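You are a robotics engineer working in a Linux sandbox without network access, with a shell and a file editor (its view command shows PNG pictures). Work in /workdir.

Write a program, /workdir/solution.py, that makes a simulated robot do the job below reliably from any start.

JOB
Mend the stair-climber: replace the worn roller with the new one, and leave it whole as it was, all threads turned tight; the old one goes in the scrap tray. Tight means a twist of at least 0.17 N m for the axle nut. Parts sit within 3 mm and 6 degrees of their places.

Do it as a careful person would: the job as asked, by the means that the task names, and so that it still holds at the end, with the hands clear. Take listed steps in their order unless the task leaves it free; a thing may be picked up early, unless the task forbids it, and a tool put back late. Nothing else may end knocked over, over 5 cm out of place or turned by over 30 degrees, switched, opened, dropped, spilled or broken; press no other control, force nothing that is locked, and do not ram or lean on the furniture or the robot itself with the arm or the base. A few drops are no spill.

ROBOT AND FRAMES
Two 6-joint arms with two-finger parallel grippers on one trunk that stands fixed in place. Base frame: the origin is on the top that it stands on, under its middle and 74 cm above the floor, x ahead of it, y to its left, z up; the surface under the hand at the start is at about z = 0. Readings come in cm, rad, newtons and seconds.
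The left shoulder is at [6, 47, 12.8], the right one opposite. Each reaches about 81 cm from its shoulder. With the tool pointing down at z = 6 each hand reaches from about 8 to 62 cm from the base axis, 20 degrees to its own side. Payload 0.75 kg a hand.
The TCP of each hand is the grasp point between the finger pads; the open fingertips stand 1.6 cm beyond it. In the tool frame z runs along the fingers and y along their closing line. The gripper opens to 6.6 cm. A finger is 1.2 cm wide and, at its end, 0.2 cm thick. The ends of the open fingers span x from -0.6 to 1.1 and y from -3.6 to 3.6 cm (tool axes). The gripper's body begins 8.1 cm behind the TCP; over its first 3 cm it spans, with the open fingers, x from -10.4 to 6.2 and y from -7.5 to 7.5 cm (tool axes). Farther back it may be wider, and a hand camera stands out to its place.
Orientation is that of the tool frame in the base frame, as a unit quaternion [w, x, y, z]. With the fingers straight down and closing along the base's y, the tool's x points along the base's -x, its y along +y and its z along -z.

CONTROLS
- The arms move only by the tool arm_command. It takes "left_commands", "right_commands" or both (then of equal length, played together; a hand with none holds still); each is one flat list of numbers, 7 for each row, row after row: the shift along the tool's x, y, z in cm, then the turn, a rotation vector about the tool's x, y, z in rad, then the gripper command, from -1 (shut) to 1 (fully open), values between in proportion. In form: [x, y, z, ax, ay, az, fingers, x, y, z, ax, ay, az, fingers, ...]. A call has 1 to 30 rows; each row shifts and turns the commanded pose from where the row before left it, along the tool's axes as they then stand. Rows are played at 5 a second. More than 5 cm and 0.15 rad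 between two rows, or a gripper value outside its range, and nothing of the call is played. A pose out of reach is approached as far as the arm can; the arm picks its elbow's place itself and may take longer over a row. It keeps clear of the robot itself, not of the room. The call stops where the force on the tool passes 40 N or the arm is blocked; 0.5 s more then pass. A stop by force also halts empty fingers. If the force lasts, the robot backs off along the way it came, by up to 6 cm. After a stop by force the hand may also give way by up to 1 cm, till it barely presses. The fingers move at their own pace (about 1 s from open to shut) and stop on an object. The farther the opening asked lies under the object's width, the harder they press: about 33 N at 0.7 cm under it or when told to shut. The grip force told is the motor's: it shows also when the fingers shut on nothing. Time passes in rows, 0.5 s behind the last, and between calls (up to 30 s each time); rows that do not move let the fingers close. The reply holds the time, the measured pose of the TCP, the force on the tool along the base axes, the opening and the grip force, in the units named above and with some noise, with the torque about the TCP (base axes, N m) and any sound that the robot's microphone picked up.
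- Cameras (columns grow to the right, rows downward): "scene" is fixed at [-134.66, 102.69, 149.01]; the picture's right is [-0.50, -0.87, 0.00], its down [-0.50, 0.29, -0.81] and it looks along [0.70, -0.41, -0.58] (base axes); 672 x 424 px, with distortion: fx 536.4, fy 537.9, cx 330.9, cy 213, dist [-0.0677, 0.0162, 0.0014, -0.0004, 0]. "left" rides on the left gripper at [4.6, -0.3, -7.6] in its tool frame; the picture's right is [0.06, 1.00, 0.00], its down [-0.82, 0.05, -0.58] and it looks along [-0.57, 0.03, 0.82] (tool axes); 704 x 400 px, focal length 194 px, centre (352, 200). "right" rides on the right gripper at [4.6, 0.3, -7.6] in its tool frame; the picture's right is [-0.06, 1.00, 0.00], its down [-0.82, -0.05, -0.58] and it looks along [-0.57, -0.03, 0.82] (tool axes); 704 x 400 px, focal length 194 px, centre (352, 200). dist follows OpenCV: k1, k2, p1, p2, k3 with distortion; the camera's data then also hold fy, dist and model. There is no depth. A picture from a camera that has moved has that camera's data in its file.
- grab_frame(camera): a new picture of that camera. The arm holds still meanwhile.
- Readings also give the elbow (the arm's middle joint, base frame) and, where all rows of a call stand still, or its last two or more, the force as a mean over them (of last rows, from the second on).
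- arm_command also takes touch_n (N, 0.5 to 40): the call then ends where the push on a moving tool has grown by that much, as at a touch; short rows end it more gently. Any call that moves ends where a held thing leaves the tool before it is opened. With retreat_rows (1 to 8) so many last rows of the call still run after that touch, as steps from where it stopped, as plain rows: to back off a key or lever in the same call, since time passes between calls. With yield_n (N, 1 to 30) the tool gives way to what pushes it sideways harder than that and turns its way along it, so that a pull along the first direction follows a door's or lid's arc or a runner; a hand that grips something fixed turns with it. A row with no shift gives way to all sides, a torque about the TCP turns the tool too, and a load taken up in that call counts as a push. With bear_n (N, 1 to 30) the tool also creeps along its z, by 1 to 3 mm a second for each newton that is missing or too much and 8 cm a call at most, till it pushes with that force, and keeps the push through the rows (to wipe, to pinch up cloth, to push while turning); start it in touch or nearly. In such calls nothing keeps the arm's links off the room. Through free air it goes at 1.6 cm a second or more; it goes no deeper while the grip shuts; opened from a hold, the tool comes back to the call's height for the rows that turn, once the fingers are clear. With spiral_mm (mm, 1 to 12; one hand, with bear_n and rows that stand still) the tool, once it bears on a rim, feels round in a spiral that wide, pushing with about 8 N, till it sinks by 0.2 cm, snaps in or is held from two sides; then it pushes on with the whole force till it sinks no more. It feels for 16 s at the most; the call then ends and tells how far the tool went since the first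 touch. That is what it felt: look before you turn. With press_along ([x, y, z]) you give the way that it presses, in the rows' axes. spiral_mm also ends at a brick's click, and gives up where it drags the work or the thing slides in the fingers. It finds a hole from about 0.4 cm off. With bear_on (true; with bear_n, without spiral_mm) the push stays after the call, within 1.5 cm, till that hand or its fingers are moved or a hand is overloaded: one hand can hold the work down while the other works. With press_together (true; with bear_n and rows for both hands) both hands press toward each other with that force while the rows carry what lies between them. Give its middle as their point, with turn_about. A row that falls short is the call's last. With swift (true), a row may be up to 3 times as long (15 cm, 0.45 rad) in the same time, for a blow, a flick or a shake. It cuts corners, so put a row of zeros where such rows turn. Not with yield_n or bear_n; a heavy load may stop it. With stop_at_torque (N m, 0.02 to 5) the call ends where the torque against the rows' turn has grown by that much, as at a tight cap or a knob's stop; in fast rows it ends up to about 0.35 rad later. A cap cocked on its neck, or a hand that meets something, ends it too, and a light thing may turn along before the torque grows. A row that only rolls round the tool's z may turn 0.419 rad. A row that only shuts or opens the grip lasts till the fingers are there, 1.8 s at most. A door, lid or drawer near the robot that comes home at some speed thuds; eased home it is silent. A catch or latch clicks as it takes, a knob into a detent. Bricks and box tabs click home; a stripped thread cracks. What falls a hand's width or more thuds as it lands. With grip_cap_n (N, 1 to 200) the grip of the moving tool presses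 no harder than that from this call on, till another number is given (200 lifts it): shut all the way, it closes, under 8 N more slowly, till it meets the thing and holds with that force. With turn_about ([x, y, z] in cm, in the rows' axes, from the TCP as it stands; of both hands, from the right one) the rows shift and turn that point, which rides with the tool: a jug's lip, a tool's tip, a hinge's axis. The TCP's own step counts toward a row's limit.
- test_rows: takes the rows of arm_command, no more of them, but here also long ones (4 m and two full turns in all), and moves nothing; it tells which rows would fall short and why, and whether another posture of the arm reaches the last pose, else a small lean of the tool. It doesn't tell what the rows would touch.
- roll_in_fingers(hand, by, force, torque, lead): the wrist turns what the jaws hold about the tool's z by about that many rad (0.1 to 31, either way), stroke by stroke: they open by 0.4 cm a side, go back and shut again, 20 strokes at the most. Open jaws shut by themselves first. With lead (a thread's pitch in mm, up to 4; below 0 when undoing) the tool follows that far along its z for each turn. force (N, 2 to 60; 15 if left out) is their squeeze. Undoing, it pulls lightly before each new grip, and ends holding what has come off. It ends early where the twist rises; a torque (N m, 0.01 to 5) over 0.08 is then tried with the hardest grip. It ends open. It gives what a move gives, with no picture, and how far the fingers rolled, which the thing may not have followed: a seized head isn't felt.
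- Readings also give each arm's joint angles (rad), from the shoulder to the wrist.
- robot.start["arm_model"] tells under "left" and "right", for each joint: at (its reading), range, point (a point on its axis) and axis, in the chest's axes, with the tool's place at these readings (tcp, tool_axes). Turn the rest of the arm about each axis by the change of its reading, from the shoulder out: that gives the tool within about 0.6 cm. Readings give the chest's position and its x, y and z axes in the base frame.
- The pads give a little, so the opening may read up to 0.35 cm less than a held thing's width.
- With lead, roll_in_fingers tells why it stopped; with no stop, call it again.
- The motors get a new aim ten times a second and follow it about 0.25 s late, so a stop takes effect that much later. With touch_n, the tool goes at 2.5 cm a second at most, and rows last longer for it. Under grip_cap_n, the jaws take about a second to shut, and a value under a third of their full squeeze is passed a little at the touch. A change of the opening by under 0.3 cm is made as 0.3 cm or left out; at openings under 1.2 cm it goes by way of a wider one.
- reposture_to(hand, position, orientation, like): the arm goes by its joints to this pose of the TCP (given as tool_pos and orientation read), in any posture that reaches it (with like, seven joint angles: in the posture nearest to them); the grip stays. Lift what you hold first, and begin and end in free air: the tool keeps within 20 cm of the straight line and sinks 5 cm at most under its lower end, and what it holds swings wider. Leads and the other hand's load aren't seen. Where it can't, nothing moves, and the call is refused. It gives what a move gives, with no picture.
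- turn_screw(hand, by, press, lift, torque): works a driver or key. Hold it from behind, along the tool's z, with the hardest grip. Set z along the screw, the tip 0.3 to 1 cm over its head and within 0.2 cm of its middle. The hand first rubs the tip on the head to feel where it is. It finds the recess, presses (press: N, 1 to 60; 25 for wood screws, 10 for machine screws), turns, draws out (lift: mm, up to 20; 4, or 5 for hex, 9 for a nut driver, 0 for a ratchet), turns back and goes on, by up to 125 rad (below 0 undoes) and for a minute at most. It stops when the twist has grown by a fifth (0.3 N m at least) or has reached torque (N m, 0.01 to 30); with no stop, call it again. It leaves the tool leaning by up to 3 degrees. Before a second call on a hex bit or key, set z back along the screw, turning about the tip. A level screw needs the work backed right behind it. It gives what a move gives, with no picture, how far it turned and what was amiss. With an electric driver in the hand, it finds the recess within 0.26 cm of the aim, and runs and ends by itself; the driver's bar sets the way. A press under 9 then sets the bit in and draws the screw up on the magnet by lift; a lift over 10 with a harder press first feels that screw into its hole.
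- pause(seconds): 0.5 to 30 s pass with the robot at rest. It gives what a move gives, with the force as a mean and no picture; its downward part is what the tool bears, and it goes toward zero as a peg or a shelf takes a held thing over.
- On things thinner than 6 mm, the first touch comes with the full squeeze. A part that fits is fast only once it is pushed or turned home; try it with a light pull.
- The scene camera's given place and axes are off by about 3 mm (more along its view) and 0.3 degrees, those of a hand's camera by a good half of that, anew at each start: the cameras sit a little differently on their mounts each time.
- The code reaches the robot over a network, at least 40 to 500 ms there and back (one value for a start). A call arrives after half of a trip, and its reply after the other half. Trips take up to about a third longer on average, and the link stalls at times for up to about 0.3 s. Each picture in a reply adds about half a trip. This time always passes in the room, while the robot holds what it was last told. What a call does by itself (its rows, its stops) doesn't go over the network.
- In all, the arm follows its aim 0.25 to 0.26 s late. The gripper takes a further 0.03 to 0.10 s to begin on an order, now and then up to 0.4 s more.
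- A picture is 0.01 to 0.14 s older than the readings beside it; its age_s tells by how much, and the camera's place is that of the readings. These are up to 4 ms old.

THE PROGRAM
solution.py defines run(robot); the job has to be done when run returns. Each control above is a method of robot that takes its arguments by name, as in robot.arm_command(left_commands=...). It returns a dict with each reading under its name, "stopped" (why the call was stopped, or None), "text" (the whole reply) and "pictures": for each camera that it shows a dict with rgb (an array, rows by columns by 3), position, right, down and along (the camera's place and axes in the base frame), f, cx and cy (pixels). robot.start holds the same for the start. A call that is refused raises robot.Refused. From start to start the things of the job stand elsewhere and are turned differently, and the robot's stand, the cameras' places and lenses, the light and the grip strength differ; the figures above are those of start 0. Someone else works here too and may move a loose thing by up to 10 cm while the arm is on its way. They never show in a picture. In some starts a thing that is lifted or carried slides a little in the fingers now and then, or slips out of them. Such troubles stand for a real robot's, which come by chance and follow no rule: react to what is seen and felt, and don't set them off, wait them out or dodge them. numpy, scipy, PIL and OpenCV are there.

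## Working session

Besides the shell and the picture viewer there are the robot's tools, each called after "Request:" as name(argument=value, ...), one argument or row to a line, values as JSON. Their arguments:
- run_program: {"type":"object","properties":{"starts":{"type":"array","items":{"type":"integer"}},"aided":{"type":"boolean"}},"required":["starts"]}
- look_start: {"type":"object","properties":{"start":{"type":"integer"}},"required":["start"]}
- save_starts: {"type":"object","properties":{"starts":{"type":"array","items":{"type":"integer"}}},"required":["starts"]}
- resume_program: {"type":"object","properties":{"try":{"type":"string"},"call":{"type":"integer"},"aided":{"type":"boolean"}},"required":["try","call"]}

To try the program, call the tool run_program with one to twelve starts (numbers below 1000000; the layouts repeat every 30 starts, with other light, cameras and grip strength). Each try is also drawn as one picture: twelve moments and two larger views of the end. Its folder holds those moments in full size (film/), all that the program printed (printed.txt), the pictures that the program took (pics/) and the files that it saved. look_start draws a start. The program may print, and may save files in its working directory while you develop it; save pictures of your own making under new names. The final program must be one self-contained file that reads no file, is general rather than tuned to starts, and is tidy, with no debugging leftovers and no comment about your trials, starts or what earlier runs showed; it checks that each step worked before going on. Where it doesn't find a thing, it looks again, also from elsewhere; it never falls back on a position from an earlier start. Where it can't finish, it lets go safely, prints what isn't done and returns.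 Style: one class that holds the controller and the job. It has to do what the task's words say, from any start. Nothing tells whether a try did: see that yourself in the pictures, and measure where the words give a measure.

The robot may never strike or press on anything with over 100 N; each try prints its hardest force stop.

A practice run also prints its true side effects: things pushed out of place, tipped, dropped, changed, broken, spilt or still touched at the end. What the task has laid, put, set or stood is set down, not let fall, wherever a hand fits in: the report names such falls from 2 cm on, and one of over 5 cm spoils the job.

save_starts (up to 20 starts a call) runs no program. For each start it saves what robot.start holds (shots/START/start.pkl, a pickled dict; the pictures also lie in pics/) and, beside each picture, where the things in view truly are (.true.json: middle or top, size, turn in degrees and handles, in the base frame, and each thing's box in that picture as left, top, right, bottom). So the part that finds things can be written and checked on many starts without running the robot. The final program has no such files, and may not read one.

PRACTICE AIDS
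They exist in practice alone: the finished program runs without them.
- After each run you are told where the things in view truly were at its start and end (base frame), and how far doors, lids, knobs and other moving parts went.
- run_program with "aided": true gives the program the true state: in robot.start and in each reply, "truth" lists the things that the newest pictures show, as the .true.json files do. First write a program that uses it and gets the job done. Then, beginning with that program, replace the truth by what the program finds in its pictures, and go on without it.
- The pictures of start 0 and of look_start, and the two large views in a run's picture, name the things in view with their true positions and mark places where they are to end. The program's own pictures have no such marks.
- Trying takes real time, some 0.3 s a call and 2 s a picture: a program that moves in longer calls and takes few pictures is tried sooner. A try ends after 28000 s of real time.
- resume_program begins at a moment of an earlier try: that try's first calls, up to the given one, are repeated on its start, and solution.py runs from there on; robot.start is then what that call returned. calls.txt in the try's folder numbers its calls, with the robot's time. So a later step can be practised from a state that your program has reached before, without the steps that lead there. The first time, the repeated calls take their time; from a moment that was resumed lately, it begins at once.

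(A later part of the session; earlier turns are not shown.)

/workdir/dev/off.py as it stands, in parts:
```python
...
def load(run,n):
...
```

```bash
cd /workdir && grep -c LEAN runs/025_*/log.txt; grep -c DROP runs/025_*/log.txt; grep LEAN runs/025_*/log.txt | cut -c1-100 | head -20
```

```text
runs/025_start10/log.txt:0
runs/025_start28/log.txt:0
runs/025_start30/log.txt:0
runs/025_start32/log.txt:8
runs/025_start34/log.txt:0
runs/025_start35/log.txt:8
runs/025_start36/log.txt:0
runs/025_start37/log.txt:0
runs/025_start39/log.txt:0
runs/025_start41/log.txt:0
runs/025_start43/log.txt:8
runs/025_start45/log.txt:0
runs/025_start10/log.txt:0
runs/025_start28/log.txt:0
runs/025_start30/log.txt:0
runs/025_start32/log.txt:0
runs/025_start34/log.txt:0
runs/025_start35/log.txt:0
runs/025_start36/log.txt:0
runs/025_start37/log.txt:0
runs/025_start39/log.txt:0
runs/025_start41/log.txt:2
runs/025_start43/log.txt:0
runs/025_start45/log.txt:0
runs/025_start32/log.txt:[371] LEAN roller 0.45 2.7350360176363795
runs/025_start32/log.txt:[444] LEAN spacer -0.45 2.5543640956672164
runs/025_start32/log.txt:[515] LEAN plate 0.25 7.038453980201926
runs/025_start32/log.txt:[563] LEAN nut0 -0.25 2.795759297880839
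runs/025_start32/log.txt:[682] LEAN nut1 0.45 3.213765126560365
runs/025_start32/log.txt:[791] LEAN nut2 -0.45 2.4384683087167263
runs/025_start32/log.txt:[931] LEAN collar 0.25 4.5038345217982485
runs/025_start32/log.txt:[998] LEAN cap -0.25 2.974091757439574
runs/025_start35/log.txt:[398] LEAN roller -0.25 3.074733022065885
runs/025_start35/log.txt:[480] LEAN spacer 0.25 3.6246779936692577
runs/025_start35/log.txt:[547] LEAN plate -0.45 3.6224788585215943
runs/025_start35/log.txt:[609] LEAN nut0 0.45 2.511268911867642
runs/025_start35/log.txt:[728] LEAN nut1 -0.25 2.58418276947917
runs/025_start35/log.txt:[838] LEAN nut2 0.25 2.953126555728299
runs/025_start35/log.txt:[969] LEAN collar -0.45 3.1101534154344783
runs/025_start35/log.txt:[1033] LEAN cap 0.45 6.086424693600712
runs/025_start43/log.txt:[374] LEAN roller -0.25 2.5978521445108815
runs/025_start43/log.txt:[448] LEAN spacer 0.25 2.7118637022588503
runs/025_start43/log.txt:[512] LEAN plate -0.45 3.827106918442509
runs/025_start43/log.txt:[576] LEAN nut0 0.45 2.710948124630275
```

```bash
cd /workdir && grep -n -A14 "DROP" runs/025_start41/log.txt | cut -c1-200 | head -50; ls runs/025_start41/v | tail -5
```

```text
22:[79] DROP ('off', 'collar') lift 2.0 [ 28.25 -11.25  11.13]
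23-[79]   X take_off (collar,False) RuntimeError('forced drop')
24-[82] recover () -> None 
25-[85] on_pin (collar) -> 0.10 
26-[94] straddle (collar,[ 28.23 -11.37   8.3 ],1.01,_) -> [ 28.22 -11.38   8.3 ] tip [0.07 0.11 8.6 ] ax [-0.  -0.1] j6 -0.02 lag [  4  24  13   3 -14  -6] F [0.1, 0.1, 3.3] Tz 0.03 w 4.49
27-[95] grip (collar,[ 28.22 -11.38   8.3 ]) -> None tip [0.04 0.08 8.5 ] ax [ 0.1 -0.3] j6 -0.02 lag [  2  24  11   6 -12  -5] F [-2.2, -4.6, 2.7] Tz 0.04 w 2.89 PART [-0.1  0.   1. ] [-0. -0.]
28-[98]   held collar [-0.4 -0.1 18.9] [ 0.7 -0.6]
29-[98] choose_place (collar) -> ([ 15.  -22.5   0. ],1.22) 
30-[101]   held collar [-0.8  0.1 19.3] [ 0.8 -0.3]
31-[107] touch_down (1.80) -> True tip [-12.88 -11.95   0.42] ax [-0.3 -2. ] j6 -0.01 lag [  5  45  10  16 -11 -11] F [-2.8, -6.0, 11.7] Tz 0.0 w 2.89
32-[112] take_off (collar,True) -> None 
33-[112] STATE take_offcollar real 185 clock 179.2
34-[112] stroke_range ([ 33.43 -11.49   9.4 ]) -> (-2.85,2.85) 
35-[123] straddle (nut0,[ 33.43 -11.49   7.35],0.91,_) -> [ 33.4  -11.5    7.35] tip [5.13 0.1  7.82] ax [-0.4  0. ] j6 -0.03 lag [ 2 22 10  3 -2 -4] F [-2.0, -1.0, 0.1] Tz -0.04 w 3.88
36-[157] grip (nut0,[ 33.4 -11.5   7.8]) -> None tip [ 5.07 -0.07  7.78] ax [-0.8 -0.2] j6 -2.85 lag [ 4 12  7  1 -7 -3] F [1.9, 2.8, 3.9] Tz 0.04 w 2.35 PART [ 0.2 -0.3  6. ] [-0.  0.]
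--
41:[168] DROP ('off', 'nut0') lift 2.5 [ 33.29 -11.74  13.14]
42-[168]   X take_off (nut0,False) RuntimeError('forced drop')
43-[171] recover () -> None 
44-[175] on_pin (nut0) -> None 
45-[205]   X locate (nut0) RuntimeError('the nut0 is not to be seen')
46-[205]   X take_off (nut0,True) RuntimeError('the nut0 is not to be seen')
47-[205] recover () -> None 
48-[208] on_pin (nut0) -> None 
49-[238]   X locate (nut0) RuntimeError('the nut0 is not to be seen')
50-[238]   X take_off (nut0,True) RuntimeError('the nut0 is not to be seen')
51-[238] recover () -> None 
52-[241] on_pin (nut0) -> None 
53-[271]   X locate (nut0) RuntimeError('the nut0 is not to be seen')
54-[271]   X take_off (nut0,True) RuntimeError('the nut0 is not to be seen')
55-[271] recover () -> None 
0333.png
0335.pkl
0335.png
0337.pkl
0337.png
```

```bash
cd /workdir && cat dev/t24.py dev/off.py | head -70; python3 - <<'E'
import pickle,glob
for d in sorted(glob.glob('/workdir/runs/022_*'))+['/workdir/runs/025_start41']:
    fs=sorted(glob.glob(d+'/v/*.pkl'))
    last={}
    for f in fs:
        t=pickle.load(open(f,'rb'))['truth'] or []
        for x in t:
            if 'centre' in x and x.get('tilt',0)>20 and 'leaflet' not in x['name']: last[x['name']]=(f[-8:-4],x['centre'],x['yaw'],x['tilt'])
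    print(d[-11:],last)
E
grep -h -A1 DROP runs/022_*/log.txt | grep DROP | cut -c1-100
```

```text
from off import *
run=sys.argv[1]; ims=[]
for n in sys.argv[2:]:
    im=cv2.imread(f'/workdir/runs/{run}/v/{int(n):04d}.png'); cv2.putText(im,n,(5,20),0,0.7,(255,0,255),2); ims.append(im)
grid(ims,2)
import sys,pickle,glob,numpy as np,cv2
sys.path.insert(0,'/workdir/dev')
from main import *
np.set_printoptions(suppress=True,linewidth=200,precision=2)
def state(run,tag):
    m=Mender.__new__(Mender); vars(m).update(pickle.load(open(f'/workdir/runs/{run}/state_{tag}.pkl','rb'))[1]); return m
def load(run,n):
    d=pickle.load(open(f'/workdir/runs/{run}/v/{n:04d}.pkl','rb')); v=Data(**d['view'])
    v.image=cv2.imread(f'/workdir/runs/{run}/v/{n:04d}.png')[...,::-1].astype('f4').copy()
    m=Mender.__new__(Mender)
    if 'state' in d:
        vars(m).update(d['state']); m.sightings=[]
        if m.bare is not None:
            b=np.unpackbits(m.bare)>0; w=TABLE.shape[1]; b=b[:len(b)//w*w].reshape(-1,w); m.bare=np.vstack([np.zeros((TABLE.shape[0]-len(b),w),bool),b])
    else: m.mount=d['mount']; m.site=d['site']; m.mounted=d['mounted']; m.worn=d['worn']; m.star=np.eye(4); m.held=None; m.loose={}
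    m.mask_fingers(v); return m,v,d
def edges(m,v,shapes,pose):
    P=[];G=[]
    for c,s,n,_ in m.visible(v,shapes,inv(v.camera)@pose):
        p=m.project(v,s); o,w=m.find_edges(v,p,n,c,2); P.append(p); G.append((abs(o)<1)&(w>0.2))
    if not P: return []
    P=np.vstack(P); G=np.concatenate(G); return [(P[G],(0,255,0)),(P[~G],(255,0,255))]
def show(v,pts,box=None,sc=4):
    if box is None:
        P=np.vstack([p for p,c in pts]); c=(P.min(0)+P.max(0))/2; box=(int(np.clip(c[0]-65,0,574)),int(np.clip(c[1]-65,0,270)),130,130)
    x,y,w,h=box; im=cv2.resize(v.image[y:y+h,x:x+w].astype('u1')[...,::-1],None,fx=sc,fy=sc,interpolation=cv2.INTER_CUBIC)
    for P,col in pts:
        for u,t in P: cv2.circle(im,(int(round((u-x+0.5)*sc-0.5)),int(round((t-y+0.5)*sc-0.5))),1,col,-1)
    return im
def grid(ims,cols,out='/workdir/m.png'):
    ims=list(ims)+[ims[0]*0]*(-len(ims)%cols); cv2.imwrite(out,np.vstack([np.hstack(ims[k:k+cols]) for k in range(0,len(ims),cols)]))
def topview(m,marks=(),sc=3):
    im=np.where(m.bare[...,None],np.array([120,170,200]),np.array([60,60,60])).astype('u1')[::-1,::-1]; im=cv2.resize(im,None,fx=sc,fy=sc,interpolation=0)
    def px(p): return int((41.75-p[1])*2*sc),int((51.75-p[0])*2*sc)
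    for p in m.obstacles(): cv2.circle(im,px(p),1,(0,0,255) if p[2]>12 else (255,100,0),-1)
    for p,r,yaw in marks:
        cv2.circle(im,px(p),int(r*2*sc),(0,160,0),2)
        if yaw is not None: cv2.line(im,px(p),px(np.array(p[:2])+4*np.array([np.cos(yaw),np.sin(yaw)])),(0,0,0),1)
    return im
022_start10 {'worn roller': ('0344', [17.0, 24.5, 7.4], -63.0, 40)}
/022_start2 {}
/022_start4 {'axle nut': ('0452', [12.6, -3.5, 1.2], -159.0, 156)}
/022_start5 {'axle nut': ('0285', [59.9, -67.4, -73.2], -179.0, 180)}
/022_start6 {'hub cap': ('0390', [7.5, -16.6, 0.9], 37.0, 180), 'hub collar': ('0390', [-0.5, -13.7, 0.5], -167.0, 180), 'axle nut': ('0390', [5.8, -22.5, 1.3], 47.0, 90)}
/022_start7 {'hub cap': ('0255', [26.6, -7.3, 0.9], -94.0, 180), 'hub collar': ('0255', [20.6, -26.8, 0.5], -88.0, 180), 'axle nut': ('0255', [56.2, -34.4, -72.3], -68.0, 115)}
025_start41 {'axle nut': ('0337', [16.9, -41.6, 1.2], -139.0, 90)}
[368] DROP ('on', 'roller') lift 4 [ 33.39 -26.97   6.18]
[35] DROP ('off', 'cap') lift 2.5 [ 27.58 -10.88  12.95]
[88] DROP ('off', 'collar') lift 2.5 [ 27.53 -10.9   12.08]
[175] DROP ('off', 'nut0') lift 2.5 [ 32.69 -11.38  13.21]
[336] DROP ('off', 'nut1') lift 2.5 [24.88 -6.85 12.91]
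[508] DROP ('off', 'nut2') lift 2.5 [ 24.8  -15.41  13.16]
[644] DROP ('off', 'plate') lift 2.5 [ 27.49 -11.07  13.77]
[697] DROP ('off', 'spacer') lift 2.5 [ 24.93 -15.66  13.15]
[745] DROP ('off', 'worn') lift 2.5 [ 24.99 -15.83  11.51]
[38] DROP ('off', 'cap') lift 3.6 [ 17.9  -10.47  13.76]
[92] DROP ('off', 'collar') lift 3.6 [ 17.79 -10.44  13.43]
[204] DROP ('off', 'nut0') lift 3.6 [ 23.26 -10.61  13.18]
[325] DROP ('off', 'nut1') lift 3.6 [15.08 -5.51 14.74]
[156] DROP ('off', 'nut0') lift 3.6 [ 31.47 -10.36  13.17]
[41] DROP ('off', 'cap') far 11 [  8.81 -17.02  14.91]
[66] DROP ('off', 'collar') far 11 [  7.39 -16.43  14.88]
[132] DROP ('off', 'nut0') far 11 [ 15.09 -19.27  15.01]
[204] DROP ('off', 'nut1') far 11 [ 13.37 -17.28  14.93]
[262] DROP ('off', 'nut2') far 11 [  3.87 -19.21  15.12]
[40] DROP ('off', 'cap') far 4 [ 21.53 -14.03  14.92]
[65] DROP ('off', 'collar') far 4 [ 21.55 -13.86  14.68]
[128] DROP ('off', 'nut0') far 4 [ 24.88 -14.45  14.7 ]
```

```bash
cd /workdir && cp dev/main.py dev/main_v9.py && cat dev/main.py dev/wrap.py > solution.py && python3 -c "import ast;ast.parse(open('solution.py').read())"
```

```text
(no output)
```

Request:
run_program(
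  starts=[10,40,41,42,44,46,47,48,49,50,51,52],
  aided=true,
)

```text
start 10: the program ran to its end; ended at 1214 s after 820 calls; force stops 0; side effects: none; picture: runs/026_start10/film.png
truly, at the start (base frame, cm): inner star plate middle [27.8, 0.0, 5.4], turned -90.0 degrees; trolley roller middle [31.7, 0.0, 4.7], turned -90.0 degrees; trolley roller middle [23.9, 4.5, 4.7], turned -90.0 degrees; roller middle [33.2, -26.2, 1.0], turned -150.0 degrees; outer star plate middle [27.8, 0.0, 7.5], turned -90.0 degrees; hub collar middle [26.5, 0.0, 8.7], turned -90.0 degrees; axle nut middle [31.7, 0.0, 8.0], turned -90.0 degrees; axle nut middle [23.9, 4.5, 8.0], turned -90.0 degrees; axle nut middle [23.9, -4.5, 8.0], turned -90.0 degrees; hub cap middle [26.5, 0.0, 10.2], turned -90.0 degrees; worn roller middle [23.9, -4.5, 4.7], turned -90.0 degrees; scrap top [17.9, 27.8, 0.4], turned -125.0 degrees; climber leaflet middle [51.2, 3.2, 13.3], turned -89.0 degrees; scrap tray middle [17.9, 27.8, 1.5], turned -125.0 degrees
truly, at the end (base frame, cm): inner star plate middle [27.9, 0.0, 5.4], turned -91.0 degrees; trolley roller middle [31.8, 0.0, 4.7], turned -89.0 degrees; trolley roller middle [24.0, 4.5, 4.7], turned -89.0 degrees; roller middle [23.9, -4.5, 4.7], turned -136.0 degrees; brass spacer middle [23.9, -4.5, 6.2], turned -80.0 degrees; outer star plate middle [27.8, 0.0, 7.5], turned -90.0 degrees; hub collar middle [26.5, 0.0, 8.7], turned -91.0 degrees; axle nut middle [31.8, -0.1, 8.0], turned 72.0 degrees; axle nut middle [24.0, 4.5, 8.0], turned 91.0 degrees; axle nut middle [23.9, -4.5, 8.0], turned 89.0 degrees; hub cap middle [26.5, 0.0, 10.2], turned -90.0 degrees; worn roller middle [15.8, 24.5, 1.4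], turned -72.0 degrees; scrap top [17.9, 27.8, 0.4], turned -125.0 degrees; scrap tray middle [17.9, 27.8, 1.5], turned -125.0 degrees; climber leaflet middle [51.2, 3.2, 13.3], turned -89.0 degrees
The stair-climber is mended.

start 40: the program ran to its end; ended at 1135 s after 836 calls; force stops 0; side effects: none; picture: runs/026_start40/film.png
truly, at the start (base frame, cm): inner star plate middle [27.8, 0.0, 5.4], turned -90.0 degrees; trolley roller middle [31.7, 0.0, 4.7], turned -90.0 degrees; brass spacer middle [31.7, 0.0, 6.2], turned -90.0 degrees; trolley roller middle [23.9, 4.5, 4.7], turned -90.0 degrees; brass spacer middle [23.9, 4.5, 6.2], turned -90.0 degrees; roller middle [33.2, -26.2, 1.0], turned -150.0 degrees; outer star plate middle [27.8, 0.0, 7.5], turned -90.0 degrees; hub collar middle [26.5, 0.0, 8.7], turned -90.0 degrees; axle nut middle [31.7, 0.0, 8.0], turned -90.0 degrees; axle nut middle [23.9, 4.5, 8.0], turned -90.0 degrees; axle nut middle [23.9, -4.5, 8.0], turned -90.0 degrees; hub cap middle [26.5, 0.0, 10.2], turned -90.0 degrees; worn roller middle [23.9, -4.5, 4.7], turned -90.0 degrees; scrap top [17.9, 27.8, 0.4], turned -125.0 degrees; climber leaflet middle [51.2, 3.2, 13.3], turned -89.0 degrees; scrap tray middle [17.9, 27.8, 1.5], turned -125.0 degrees
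truly, at the end (base frame, cm): inner star plate middle [27.7, 0.1, 5.4], turned -90.0 degrees; trolley roller middle [31.6, 0.0, 4.7], turned -90.0 degrees; brass spacer middle [31.6, 0.0, 6.2], turned -88.0 degrees; trolley roller middle [23.9, 4.6, 4.7], turned -91.0 degrees; brass spacer middle [23.9, 4.5, 6.2], turned -89.0 degrees; roller middle [23.8, -4.5, 4.7], turned -130.0 degrees; brass spacer middle [23.9, -4.4, 6.2], turned -26.0 degrees; outer star plate middle [27.8, 0.0, 7.5], turned -90.0 degrees; hub collar middle [26.5, -0.1, 8.7], turned -92.0 degrees; axle nut middle [31.6, 0.0, 8.0], turned 84.0 degrees; axle nut middle [23.9, 4.6, 8.0], turned 59.0 degrees; axle nut middle [23.8, -4.4, 8.0], turned 91.0 degrees; hub cap middle [26.5, 0.0, 10.2], turned -90.0 degrees; worn roller middle [16.1, 25.8, 1.4], turned -71.0 degrees; scrap top [17.9, 27.8, 0.4], turned -125.0 degrees; scrap tray middle [17.9, 27.8, 1.5], turned -125.0 degrees
take off the nut1: the fingers missed the nut
The stair-climber is mended.

start 41: the program ran to its end; ended at 1388 s after 825 calls; force stops 0; side effects: none; picture: runs/026_start41/film.png
truly, at the start (base frame, cm): inner star plate middle [27.8, -10.0, 5.4], turned -90.0 degrees; trolley roller middle [31.7, -10.0, 4.7], turned -90.0 degrees; brass spacer middle [31.7, -10.0, 6.2], turned -90.0 degrees; trolley roller middle [23.9, -5.5, 4.7], turned -90.0 degrees; roller middle [30.7, -41.8, 1.0], turned -164.0 degrees; outer star plate middle [27.8, -10.0, 7.5], turned -90.0 degrees; hub collar middle [26.5, -10.0, 8.7], turned -90.0 degrees; axle nut middle [31.7, -10.0, 8.0], turned -90.0 degrees; axle nut middle [23.9, -5.5, 8.0], turned -90.0 degrees; axle nut middle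 [23.9, -14.5, 8.0], turned -90.0 degrees; hub cap middle [26.5, -10.0, 10.2], turned -90.0 degrees; worn roller middle [23.9, -14.5, 4.7], turned -90.0 degrees; scrap top [21.6, 10.2, 0.4], turned -59.0 degrees; scrap tray middle [21.6, 10.2, 1.5], turned -59.0 degrees; climber leaflet middle [50.1, -6.8, 13.3], turned -89.0 degrees
truly, at the end (base frame, cm): inner star plate middle [27.8, -10.0, 5.4], turned -90.0 degrees; trolley roller middle [31.7, -10.0, 4.7], turned -97.0 degrees; trolley roller middle [24.0, -5.5, 4.7], turned -93.0 degrees; roller middle [23.9, -14.5, 4.7], turned -116.0 degrees; outer star plate middle [27.9, -10.0, 7.5], turned -90.0 degrees; hub collar middle [26.6, -10.0, 8.7], turned -75.0 degrees; axle nut middle [31.7, -10.0, 8.0], turned 77.0 degrees; axle nut middle [23.9, -5.4, 8.0], turned 88.0 degrees; axle nut middle [23.9, -14.5, 8.0], turned 84.0 degrees; hub cap middle [26.5, -10.0, 10.2], turned -90.0 degrees; worn roller middle [21.4, 9.9, 1.4], turned -78.0 degrees; scrap top [21.6, 10.2, 0.4], turned -59.0 degrees; climber leaflet middle [50.1, -6.8, 13.3], turned -89.0 degrees; scrap tray middle [21.6, 10.2, 1.5], turned -59.0 degrees
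The stair-climber is mended.

start 42: the program ran to its end; ended at 1304 s after 854 calls; force stops 0; side effects: none; picture: runs/026_start42/film.png
truly, at the start (base frame, cm): inner star plate middle [17.8, -10.0, 5.4], turned -90.0 degrees; trolley roller middle [21.7, -10.0, 4.7], turned -90.0 degrees; trolley roller middle [13.9, -5.5, 4.7], turned -90.0 degrees; roller middle [23.5, -24.9, 1.0], turned -69.0 degrees; outer star plate middle [17.8, -10.0, 7.5], turned -90.0 degrees; hub collar middle [16.5, -10.0, 8.7], turned -90.0 degrees; axle nut middle [21.7, -10.0, 8.0], turned -90.0 degrees; axle nut middle [13.9, -5.5, 8.0], turned -90.0 degrees; axle nut middle [13.9, -14.5, 8.0], turned -90.0 degrees; hub cap middle [16.5, -10.0, 10.2], turned -90.0 degrees; worn roller middle [13.9, -14.5, 4.7], turned -90.0 degrees; scrap top [14.1, 16.8, 0.4], turned -59.0 degrees
truly, at the end (base frame, cm): inner star plate middle [17.8, -10.0, 5.4], turned -90.0 degrees; trolley roller middle [21.7, -10.0, 4.7], turned -91.0 degrees; trolley roller middle [13.9, -5.5, 4.7], turned -88.0 degrees; roller middle [13.9, -14.5, 4.7], turned -59.0 degrees; outer star plate middle [17.9, -10.0, 7.5], turned -90.0 degrees; hub collar middle [16.5, -10.1, 8.7], turned -91.0 degrees; axle nut middle [21.7, -10.0, 8.0], turned 102.0 degrees; axle nut middle [13.9, -5.5, 8.0], turned 99.0 degrees; axle nut middle [13.9, -14.5, 8.0], turned 118.0 degrees; hub cap middle [16.5, -10.0, 10.2], turned -91.0 degrees; worn roller middle [13.8, 16.4, 1.4], turned -69.0 degrees; scrap top [14.1, 16.8, 0.4], turned -59.0 degrees; climber leaflet middle [45.5, -3.4, 13.3], turned -94.0 degrees; scrap tray middle [14.1, 16.8, 1.5], turned -59.0 degrees
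take off the worn: the worn roller is not seen in the tray
The stair-climber is mended.

start 44: the program ran to its end; ended at 1225 s after 831 calls; force stops 0; side effects: none; picture: runs/026_start44/film.png
truly, at the start (base frame, cm): inner star plate middle [17.8, -5.0, 5.4], turned -90.0 degrees; trolley roller middle [21.7, -5.0, 4.7], turned -90.0 degrees; trolley roller middle [13.9, -0.5, 4.7], turned -90.0 degrees; roller middle [12.1, -23.2, 1.0], turned -15.0 degrees; outer star plate middle [17.8, -5.0, 7.5], turned -90.0 degrees; hub collar middle [16.5, -5.0, 8.7], turned -90.0 degrees; axle nut middle [21.7, -5.0, 8.0], turned -90.0 degrees; axle nut middle [13.9, -0.5, 8.0], turned -90.0 degrees; axle nut middle [13.9, -9.5, 8.0], turned -90.0 degrees; hub cap middle [16.5, -5.0, 10.2], turned -90.0 degrees; worn roller middle [13.9, -9.5, 4.7], turned -90.0 degrees; scrap top [20.3, 23.2, 0.4], turned -94.0 degrees; climber leaflet middle [46.6, -1.7, 13.3], turned -90.0 degrees; scrap tray middle [20.3, 23.2, 1.5], turned -94.0 degrees
truly, at the end (base frame, cm): inner star plate middle [17.8, -5.0, 5.4], turned -90.0 degrees; trolley roller middle [21.7, -5.0, 4.7], turned -87.0 degrees; brass spacer middle [21.6, -5.0, 6.2], turned -86.0 degrees; trolley roller middle [13.9, -0.5, 4.7], turned -89.0 degrees; roller middle [13.8, -9.4, 4.7], turned -30.0 degrees; outer star plate middle [17.8, -5.0, 7.5], turned -90.0 degrees; hub collar middle [16.5, -5.0, 8.7], turned -89.0 degrees; axle nut middle [21.7, -5.0, 8.0], turned 94.0 degrees; axle nut middle [13.9, -0.4, 8.0], turned -18.0 degrees; axle nut middle [13.9, -9.4, 8.0], turned 95.0 degrees; hub cap middle [16.5, -5.0, 10.2], turned -105.0 degrees; worn roller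 middle [20.1, 20.1, 1.4], turned -76.0 degrees; scrap top [20.3, 23.2, 0.4], turned -94.0 degrees; scrap tray middle [20.3, 23.2, 1.5], turned -94.0 degrees; climber leaflet middle [46.6, -1.7, 13.3], turned -90.0 degrees
The stair-climber is mended.

start 46: the program ran to its end; ended at 1395 s after 843 calls; force stops 0; side effects: none; picture: runs/026_start46/film.png
truly, at the start (base frame, cm): inner star plate middle [17.8, -10.0, 5.4], turned -90.0 degrees; trolley roller middle [21.7, -10.0, 4.7], turned -90.0 degrees; brass spacer middle [21.7, -10.0, 6.2], turned -90.0 degrees; trolley roller middle [13.9, -5.5, 4.7], turned -90.0 degrees; roller middle [23.5, -31.5, 1.0], turned -82.0 degrees; outer star plate middle [17.8, -10.0, 7.5], turned -90.0 degrees; hub collar middle [16.5, -10.0, 8.7], turned -90.0 degrees; axle nut middle [21.7, -10.0, 8.0], turned -90.0 degrees; axle nut middle [13.9, -5.5, 8.0], turned -90.0 degrees; axle nut middle [13.9, -14.5, 8.0], turned -90.0 degrees; hub cap middle [16.5, -10.0, 10.2], turned -90.0 degrees; worn roller middle [13.9, -14.5, 4.7], turned -90.0 degrees; scrap top [15.0, 20.8, 0.4], turned -78.0 degrees; climber leaflet middle [42.0, 2.1, 13.3], turned -89.0 degrees; scrap tray middle [15.0, 20.8, 1.5], turned -78.0 degrees
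truly, at the end (base frame, cm): inner star plate middle [17.8, -9.9, 5.4], turned -90.0 degrees; trolley roller middle [21.7, -9.9, 4.7], turned -92.0 degrees; trolley roller middle [14.0, -5.4, 4.7], turned -83.0 degrees; roller middle [13.9, -14.4, 4.7], turned -145.0 degrees; outer star plate middle [17.9, -9.9, 7.5], turned -90.0 degrees; hub collar middle [16.5, -10.0, 8.7], turned -92.0 degrees; axle nut middle [21.7, -9.9, 8.0], turned 95.0 degrees; axle nut middle [13.9, -5.4, 8.0], turned 70.0 degrees; axle nut middle [13.9, -14.4, 8.0], turned 107.0 degrees; hub cap middle [16.5, -10.0, 10.2], turned -150.0 degrees; worn roller middle [15.9, 17.3, 1.4], turned -72.0 degrees; scrap top [15.0, 20.8, 0.4], turned -78.0 degrees; climber leaflet middle [42.0, 2.1, 13.3], turned -89.0 degrees; scrap tray middle [15.0, 20.8, 1.5], turned -78.0 degrees
take off the worn: the worn roller is not seen in the tray
put on the roller: the roller is not where it was seen
The stair-climber is mended.

start 47: the program ran to its end; ended at 1120 s after 838 calls; force stops 0; side effects: none; picture: runs/026_start47/film.png
truly, at the start (base frame, cm): inner star plate middle [17.8, -10.0, 5.4], turned -90.0 degrees; trolley roller middle [21.7, -10.0, 4.7], turned -90.0 degrees; trolley roller middle [13.9, -5.5, 4.7], turned -90.0 degrees; roller middle [16.0, -24.0, 1.0], turned -22.0 degrees; outer star plate middle [17.8, -10.0, 7.5], turned -90.0 degrees; hub collar middle [16.5, -10.0, 8.7], turned -90.0 degrees; axle nut middle [21.7, -10.0, 8.0], turned -90.0 degrees; axle nut middle [13.9, -5.5, 8.0], turned -90.0 degrees; axle nut middle [13.9, -14.5, 8.0], turned -90.0 degrees; hub cap middle [16.5, -10.0, 10.2], turned -90.0 degrees; worn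 roller middle [13.9, -14.5, 4.7], turned -90.0 degrees; scrap top [18.9, 22.5, 0.4], turned -87.0 degrees; climber leaflet middle [43.6, -14.6, 13.3], turned -100.0 degrees; scrap tray middle [18.9, 22.5, 1.5], turned -87.0 degrees
truly, at the end (base frame, cm): inner star plate middle [17.8, -10.0, 5.4], turned -90.0 degrees; trolley roller middle [21.7, -10.0, 4.7], turned -90.0 degrees; trolley roller middle [13.9, -5.5, 4.7], turned -89.0 degrees; roller middle [13.9, -14.5, 4.7], turned -27.0 degrees; outer star plate middle [17.8, -10.0, 7.5], turned -89.0 degrees; hub collar middle [16.5, -10.0, 8.7], turned -91.0 degrees; axle nut middle [21.7, -10.0, 8.0], turned 108.0 degrees; axle nut middle [13.9, -5.5, 8.0], turned 102.0 degrees; axle nut middle [13.9, -14.5, 8.0], turned 6.0 degrees; hub cap middle [16.5, -10.0, 10.2], turned 14.0 degrees; worn roller middle [18.9, 20.4, 1.4], turned -73.0 degrees; scrap top [18.9, 22.5, 0.4], turned -87.0 degrees; climber leaflet middle [43.6, -14.6, 13.3], turned -100.0 degrees; scrap tray middle [18.9, 22.5, 1.5], turned -87.0 degrees
The stair-climber is mended.

start 48: the program ran to its end; ended at 1434 s after 836 calls; force stops 0; side effects: none; picture: runs/026_start48/film.png
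truly, at the start (base frame, cm): inner star plate middle [27.8, -10.0, 5.4], turned -90.0 degrees; trolley roller middle [31.7, -10.0, 4.7], turned -90.0 degrees; trolley roller middle [23.9, -5.5, 4.7], turned -90.0 degrees; roller middle [8.5, -23.6, 1.0], turned 111.0 degrees; outer star plate middle [27.8, -10.0, 7.5], turned -90.0 degrees; hub collar middle [26.5, -10.0, 8.7], turned -90.0 degrees; axle nut middle [31.7, -10.0, 8.0], turned -90.0 degrees; axle nut middle [23.9, -5.5, 8.0], turned -90.0 degrees; axle nut middle [23.9, -14.5, 8.0], turned -90.0 degrees; hub cap middle [26.5, -10.0, 10.2], turned -90.0 degrees; worn roller middle [23.9, -14.5, 4.7], turned -90.0 degrees; scrap top [22.8, 11.9, 0.4], turned -122.0 degrees; scrap tray middle [22.8, 11.9, 1.5], turned -122.0 degrees; climber leaflet middle [54.0, -22.4, 13.3], turned -86.0 degrees
truly, at the end (base frame, cm): inner star plate middle [27.8, -9.9, 5.4], turned -90.0 degrees; trolley roller middle [31.7, -10.0, 4.7], turned -91.0 degrees; trolley roller middle [24.0, -5.4, 4.7], turned -93.0 degrees; roller middle [23.9, -14.5, 4.7], turned 83.0 degrees; outer star plate middle [27.9, -10.0, 7.5], turned -89.0 degrees; hub collar middle [26.5, -10.0, 8.7], turned -121.0 degrees; axle nut middle [31.7, -9.9, 8.0], turned 92.0 degrees; axle nut middle [23.9, -5.4, 8.0], turned 90.0 degrees; axle nut middle [23.9, -14.5, 8.0], turned 75.0 degrees; hub cap middle [26.5, -10.0, 10.2], turned -89.0 degrees; worn roller middle [22.5, 11.7, 1.4], turned -77.0 degrees; scrap top [22.8, 11.9, 0.4], turned -122.0 degrees; climber leaflet middle [54.0, -22.4, 13.3], turned -86.0 degrees; scrap tray middle [22.8, 11.9, 1.5], turned -122.0 degrees
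The stair-climber is mended.

start 49: the program ran to its end; ended at 1088 s after 576 calls; force stops 0; side effects: tw worn was dropped, not set down; picture: runs/026_start49/film.png
truly, at the start (base frame, cm): inner star plate middle [17.8, -10.0, 5.4], turned -90.0 degrees; trolley roller middle [21.7, -10.0, 4.7], turned -90.0 degrees; brass spacer middle [21.7, -10.0, 6.2], turned -90.0 degrees; trolley roller middle [13.9, -5.5, 4.7], turned -90.0 degrees; brass spacer middle [13.9, -5.5, 6.2], turned -90.0 degrees; roller middle [24.0, -26.2, 1.0], turned -130.0 degrees; outer star plate middle [17.8, -10.0, 7.5], turned -90.0 degrees; hub collar middle [16.5, -10.0, 8.7], turned -90.0 degrees; axle nut middle [21.7, -10.0, 8.0], turned -90.0 degrees; axle nut middle [13.9, -5.5, 8.0], turned -90.0 degrees; axle nut middle [13.9, -14.5, 8.0], turned -90.0 degrees; hub cap middle [16.5, -10.0, 10.2], turned -90.0 degrees; worn roller middle [13.9, -14.5, 4.7], turned -90.0 degrees; scrap top [17.7, 12.8, 0.4], turned -81.0 degrees; climber leaflet middle [43.3, -18.2, 13.3], turned -94.0 degrees
truly, at the end (base frame, cm): inner star plate middle [17.8, -10.0, 5.4], turned -88.0 degrees; trolley roller middle [21.7, -9.9, 4.7], turned -86.0 degrees; brass spacer middle [21.7, -9.9, 6.2], turned -86.0 degrees; trolley roller middle [13.7, -5.7, 4.7], turned -92.0 degrees; brass spacer middle [13.8, -5.7, 6.2], turned -91.0 degrees; roller middle [17.8, 13.4, 1.4], turned -107.0 degrees; brass spacer middle [27.6, -3.2, 0.5], turned -18.0 degrees; outer star plate middle [8.9, -26.8, 0.8], turned -81.0 degrees; hub collar middle [18.1, -31.4, 0.5], turned -115.0 degrees; axle nut middle [4.5, -15.5, 0.8], turned 167.0 degrees; axle nut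 middle [22.5, -20.4, 0.8], turned 82.0 degrees; hub cap middle [18.1, -22.9, 0.9], turned 168.0 degrees; worn roller middle [19.5, -5.9, 3.6], turned 34.0 degrees; scrap top [17.7, 13.4, 0.4], turned -82.0 degrees; climber leaflet middle [43.3, -18.2, 13.3], turned -94.0 degrees; scrap tray middle [17.7, 13.4, 1.5], turned -82.0 degrees
take off the worn: stopped in row 8 (right hand): the held thing left the tool; the commanded pose is now the measured one
take off the worn: the worn roller is not seen in the tray
take off the worn: the worn is not to be seen
take off the worn: the worn is not to be seen
take off the worn: the worn is not to be seen
take off the worn: the worn is not to be seen
Not done: take off the worn, put on the roller, put on the spacer, put on the plate, put on the nut0, put on the nut1, put on the nut2, square up the star, put on the collar, put on the cap

start 50: the program ran to its end; ended at 1176 s after 833 calls; force stops 0; side effects: none; picture: runs/026_start50/film.png
truly, at the start (base frame, cm): inner star plate middle [27.8, -10.0, 5.4], turned -90.0 degrees; trolley roller middle [31.7, -10.0, 4.7], turned -90.0 degrees; trolley roller middle [23.9, -5.5, 4.7], turned -90.0 degrees; roller middle [22.4, -26.9, 1.0], turned 108.0 degrees; outer star plate middle [27.8, -10.0, 7.5], turned -90.0 degrees; hub collar middle [26.5, -10.0, 8.7], turned -90.0 degrees; axle nut middle [31.7, -10.0, 8.0], turned -90.0 degrees; axle nut middle [23.9, -5.5, 8.0], turned -90.0 degrees; axle nut middle [23.9, -14.5, 8.0], turned -90.0 degrees; hub cap middle [26.5, -10.0, 10.2], turned -90.0 degrees; worn roller middle [23.9, -14.5, 4.7], turned -90.0 degrees; scrap top [18.4, 14.1, 0.4], turned -97.0 degrees; scrap tray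 middle [18.4, 14.1, 1.5], turned -97.0 degrees; climber leaflet middle [53.7, 0.8, 13.3], turned -74.0 degrees
truly, at the end (base frame, cm): inner star plate middle [27.8, -10.0, 5.4], turned -90.0 degrees; trolley roller middle [31.7, -9.9, 4.7], turned -90.0 degrees; trolley roller middle [23.9, -5.5, 4.7], turned -90.0 degrees; roller middle [23.9, -14.4, 4.7], turned 120.0 degrees; outer star plate middle [27.8, -10.0, 7.5], turned -89.0 degrees; hub collar middle [26.5, -10.1, 8.7], turned -90.0 degrees; axle nut middle [31.7, -9.9, 8.0], turned 80.0 degrees; axle nut middle [23.9, -5.5, 8.0], turned 98.0 degrees; axle nut middle [23.9, -14.5, 8.0], turned 131.0 degrees; hub cap middle [26.5, -10.0, 10.2], turned -89.0 degrees; worn roller middle [18.1, 11.8, 1.4], turned -73.0 degrees; scrap top [18.4, 14.1, 0.4], turned -97.0 degrees; scrap tray middle [18.4, 14.1, 1.5], turned -97.0 degrees; climber leaflet middle [53.7, 0.8, 13.3], turned -74.0 degrees
The stair-climber is mended.

start 51: the program ran to its end; ended at 1402 s after 827 calls; force stops 0; side effects: none; picture: runs/026_start51/film.png
truly, at the start (base frame, cm): inner star plate middle [22.8, -10.0, 5.4], turned -90.0 degrees; trolley roller middle [26.7, -10.0, 4.7], turned -90.0 degrees; brass spacer middle [26.7, -10.0, 6.2], turned -90.0 degrees; trolley roller middle [18.9, -5.5, 4.7], turned -90.0 degrees; roller middle [18.0, -27.4, 1.0], turned 54.0 degrees; outer star plate middle [22.8, -10.0, 7.5], turned -90.0 degrees; hub collar middle [21.5, -10.0, 8.7], turned -90.0 degrees; axle nut middle [26.7, -10.0, 8.0], turned -90.0 degrees; axle nut middle [18.9, -5.5, 8.0], turned -90.0 degrees; axle nut middle [18.9, -14.5, 8.0], turned -90.0 degrees;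 hub cap middle [21.5, -10.0, 10.2], turned -90.0 degrees; worn roller middle [18.9, -14.5, 4.7], turned -90.0 degrees; scrap top [23.8, 17.2, 0.4], turned -78.0 degrees; climber leaflet middle [48.7, -19.8, 13.3], turned -71.0 degrees; scrap tray middle [23.8, 17.2, 1.5], turned -78.0 degrees
truly, at the end (base frame, cm): inner star plate middle [22.9, -10.0, 5.4], turned -90.0 degrees; trolley roller middle [26.8, -10.0, 4.7], turned -90.0 degrees; trolley roller middle [19.0, -5.5, 4.7], turned -89.0 degrees; roller middle [19.0, -14.6, 4.7], turned 59.0 degrees; outer star plate middle [22.9, -10.0, 7.5], turned -90.0 degrees; hub collar middle [21.5, -10.1, 8.7], turned -90.0 degrees; axle nut middle [26.8, -10.0, 8.0], turned 83.0 degrees; axle nut middle [19.0, -5.5, 8.0], turned 99.0 degrees; axle nut middle [19.0, -14.5, 8.0], turned 90.0 degrees; hub cap middle [21.5, -10.0, 10.2], turned -90.0 degrees; worn roller middle [24.2, 15.6, 1.4], turned -76.0 degrees; scrap top [23.8, 17.2, 0.4], turned -78.0 degrees; climber leaflet middle [48.7, -19.8, 13.3], turned -71.0 degrees; scrap tray middle [23.8, 17.2, 1.5], turned -78.0 degrees
The stair-climber is mended.

start 52: the program ran to its end; ended at 1503 s after 842 calls; force stops 0; side effects: none; picture: runs/026_start52/film.png
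truly, at the start (base frame, cm): inner star plate middle [17.8, -10.0, 5.4], turned -90.0 degrees; trolley roller middle [21.7, -10.0, 4.7], turned -90.0 degrees; trolley roller middle [13.9, -5.5, 4.7], turned -90.0 degrees; roller middle [19.7, -25.4, 1.0], turned 136.0 degrees; outer star plate middle [17.8, -10.0, 7.5], turned -90.0 degrees; hub collar middle [16.5, -10.0, 8.7], turned -90.0 degrees; axle nut middle [21.7, -10.0, 8.0], turned -90.0 degrees; axle nut middle [13.9, -5.5, 8.0], turned -90.0 degrees; axle nut middle [13.9, -14.5, 8.0], turned -90.0 degrees; hub cap middle [16.5, -10.0, 10.2], turned -90.0 degrees; worn roller middle [13.9, -14.5, 4.7], turned -90.0 degrees; scrap top [18.4, 14.2, 0.4], turned -59.0 degrees; climber leaflet middle [48.0, -6.9, 13.3], turned -93.0 degrees
truly, at the end (base frame, cm): inner star plate middle [17.7, -10.0, 5.4], turned -90.0 degrees; trolley roller middle [21.6, -10.0, 4.7], turned -91.0 degrees; trolley roller middle [13.8, -5.4, 4.7], turned -84.0 degrees; roller middle [13.8, -14.5, 4.7], turned 135.0 degrees; outer star plate middle [17.8, -10.0, 7.5], turned -90.0 degrees; hub collar middle [16.5, -10.1, 8.7], turned -105.0 degrees; axle nut middle [21.6, -10.0, 8.0], turned 56.0 degrees; axle nut middle [13.8, -5.5, 8.0], turned 72.0 degrees; axle nut middle [13.8, -14.5, 8.0], turned -94.0 degrees; hub cap middle [16.5, -10.0, 10.2], turned -90.0 degrees; worn roller middle [19.6, 12.1, 1.4], turned -74.0 degrees; scrap top [18.4, 14.2, 0.4], turned -59.0 degrees; climber leaflet middle [48.0, -6.9, 13.3], turned -93.0 degrees; scrap tray middle [18.4, 14.2, 1.5], turned -59.0 degrees
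take off the worn: the worn roller is not seen in the tray
The stair-climber is mended.
```

```bash
cd /workdir && sed -n '/take_offspacer/,$p' runs/026_start49/log.txt | cut -c1-220 | head -50
```

```text
[344] STATE take_offspacer real 1185 clock 590.8
[353] straddle (worn,[ 15.01 -14.93   3.7 ],1.06,_) -> [ 15.03 -14.97   3.7 ] tip [-2.33 -4.57  4.26] ax [-0.4 -0.7] j6 0.21 lag [ 5  8  4 10  4  2] F [2.1, 2.6, 4.7] Tz 0.04 w 6.57
[354] grip (worn,[ 15.03 -14.97   3.7 ]) -> None tip [-2.35 -4.59  4.19] ax [-0.4 -0.9] j6 0.22 lag [ 4  6  4 10  3  2] F [-1.6, -4.8, 1.8] Tz -0.03 w 5.36 PART [ 1.  -0.5  0. ] [0. 0.]
[357]   held worn [ 0.8 -0.  21.5] [1.  0.1]
[357] tray_poses () -> ([18.69 10.96 15.  ],[18.91 11.99  7.53],[18.99 12.33  3.03]) 
[359]   ! arm_command {} ['stopped in row 8 (right hand): the held thing left the tool; the commanded pose is now the measured one']
[359]   X scrap () RuntimeError('stopped in row 8 (right hand): the held thing left the tool; the commanded pose is now the measured one')
[359]   X take_off (worn,False) RuntimeError('stopped in row 8 (right hand): the held thing left the tool; the commanded pose is now the measured one')
[361] recover () -> None 
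[364] on_pin (worn) -> None 
[394] locate (worn) -> None 
[402] straddle (worn,[ 24.79 -26.94  -0.  ],1.08,_) -> [ 24.72 -26.72  -0.1 ] tip [  7.33 -16.18   0.56] ax [-0.1  0. ] j6 -0.26 lag [ 4 13  2 -8  7 10] F [1.2, 0.8, 4.0] Tz 0.02 w 6.59
[403] grip (worn,[ 24.72 -26.72  -0.1 ]) -> None tip [  7.29 -16.14   0.54] ax [ 0.2 -0. ] j6 -0.25 lag [ 0 14  0 -3 10  0] F [0.8, 0.8, 6.7] Tz 0.0 w 5.47
[406]   held worn [ 0.2 -0.1 22.7] [-0.1 -0.3]
[406] tray_poses () -> ([18.65 10.87 15.  ],[18.88 11.89  7.59],[18.95 12.23  3.09]) 
[410]   held worn [ 0.5 -0.1 22.7] [ 0.8 -0.2]
[416] touch_down (1.50) -> True tip [ 1.06 23.53  1.08] ax [2.  9.3] j6 0.00 lag [-2  5 20 12 -3 -6] F [0.5, 5.0, 7.4] Tz -0.01 w 5.42
[421]   X scrap () RuntimeError('the worn roller is not seen in the tray')
[421]   X take_off (worn,True) RuntimeError('the worn roller is not seen in the tray')
[421] recover () -> None 
[424] on_pin (worn) -> None 
[456]   X locate (worn) RuntimeError('the worn is not to be seen')
[456]   X take_off (worn,True) RuntimeError('the worn is not to be seen')
[456] recover () -> None 
[459] on_pin (worn) -> None 
[498]   X locate (worn) RuntimeError('the worn is not to be seen')
[498]   X take_off (worn,True) RuntimeError('the worn is not to be seen')
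[498] recover () -> None 
[501] on_pin (worn) -> None 
[533]   X locate (worn) RuntimeError('the worn is not to be seen')
[533]   X take_off (worn,True) RuntimeError('the worn is not to be seen')
[533] recover () -> None 
[536] on_pin (worn) -> None 
[575]   X locate (worn) RuntimeError('the worn is not to be seen')
[575]   X take_off (worn,True) RuntimeError('the worn is not to be seen')
```

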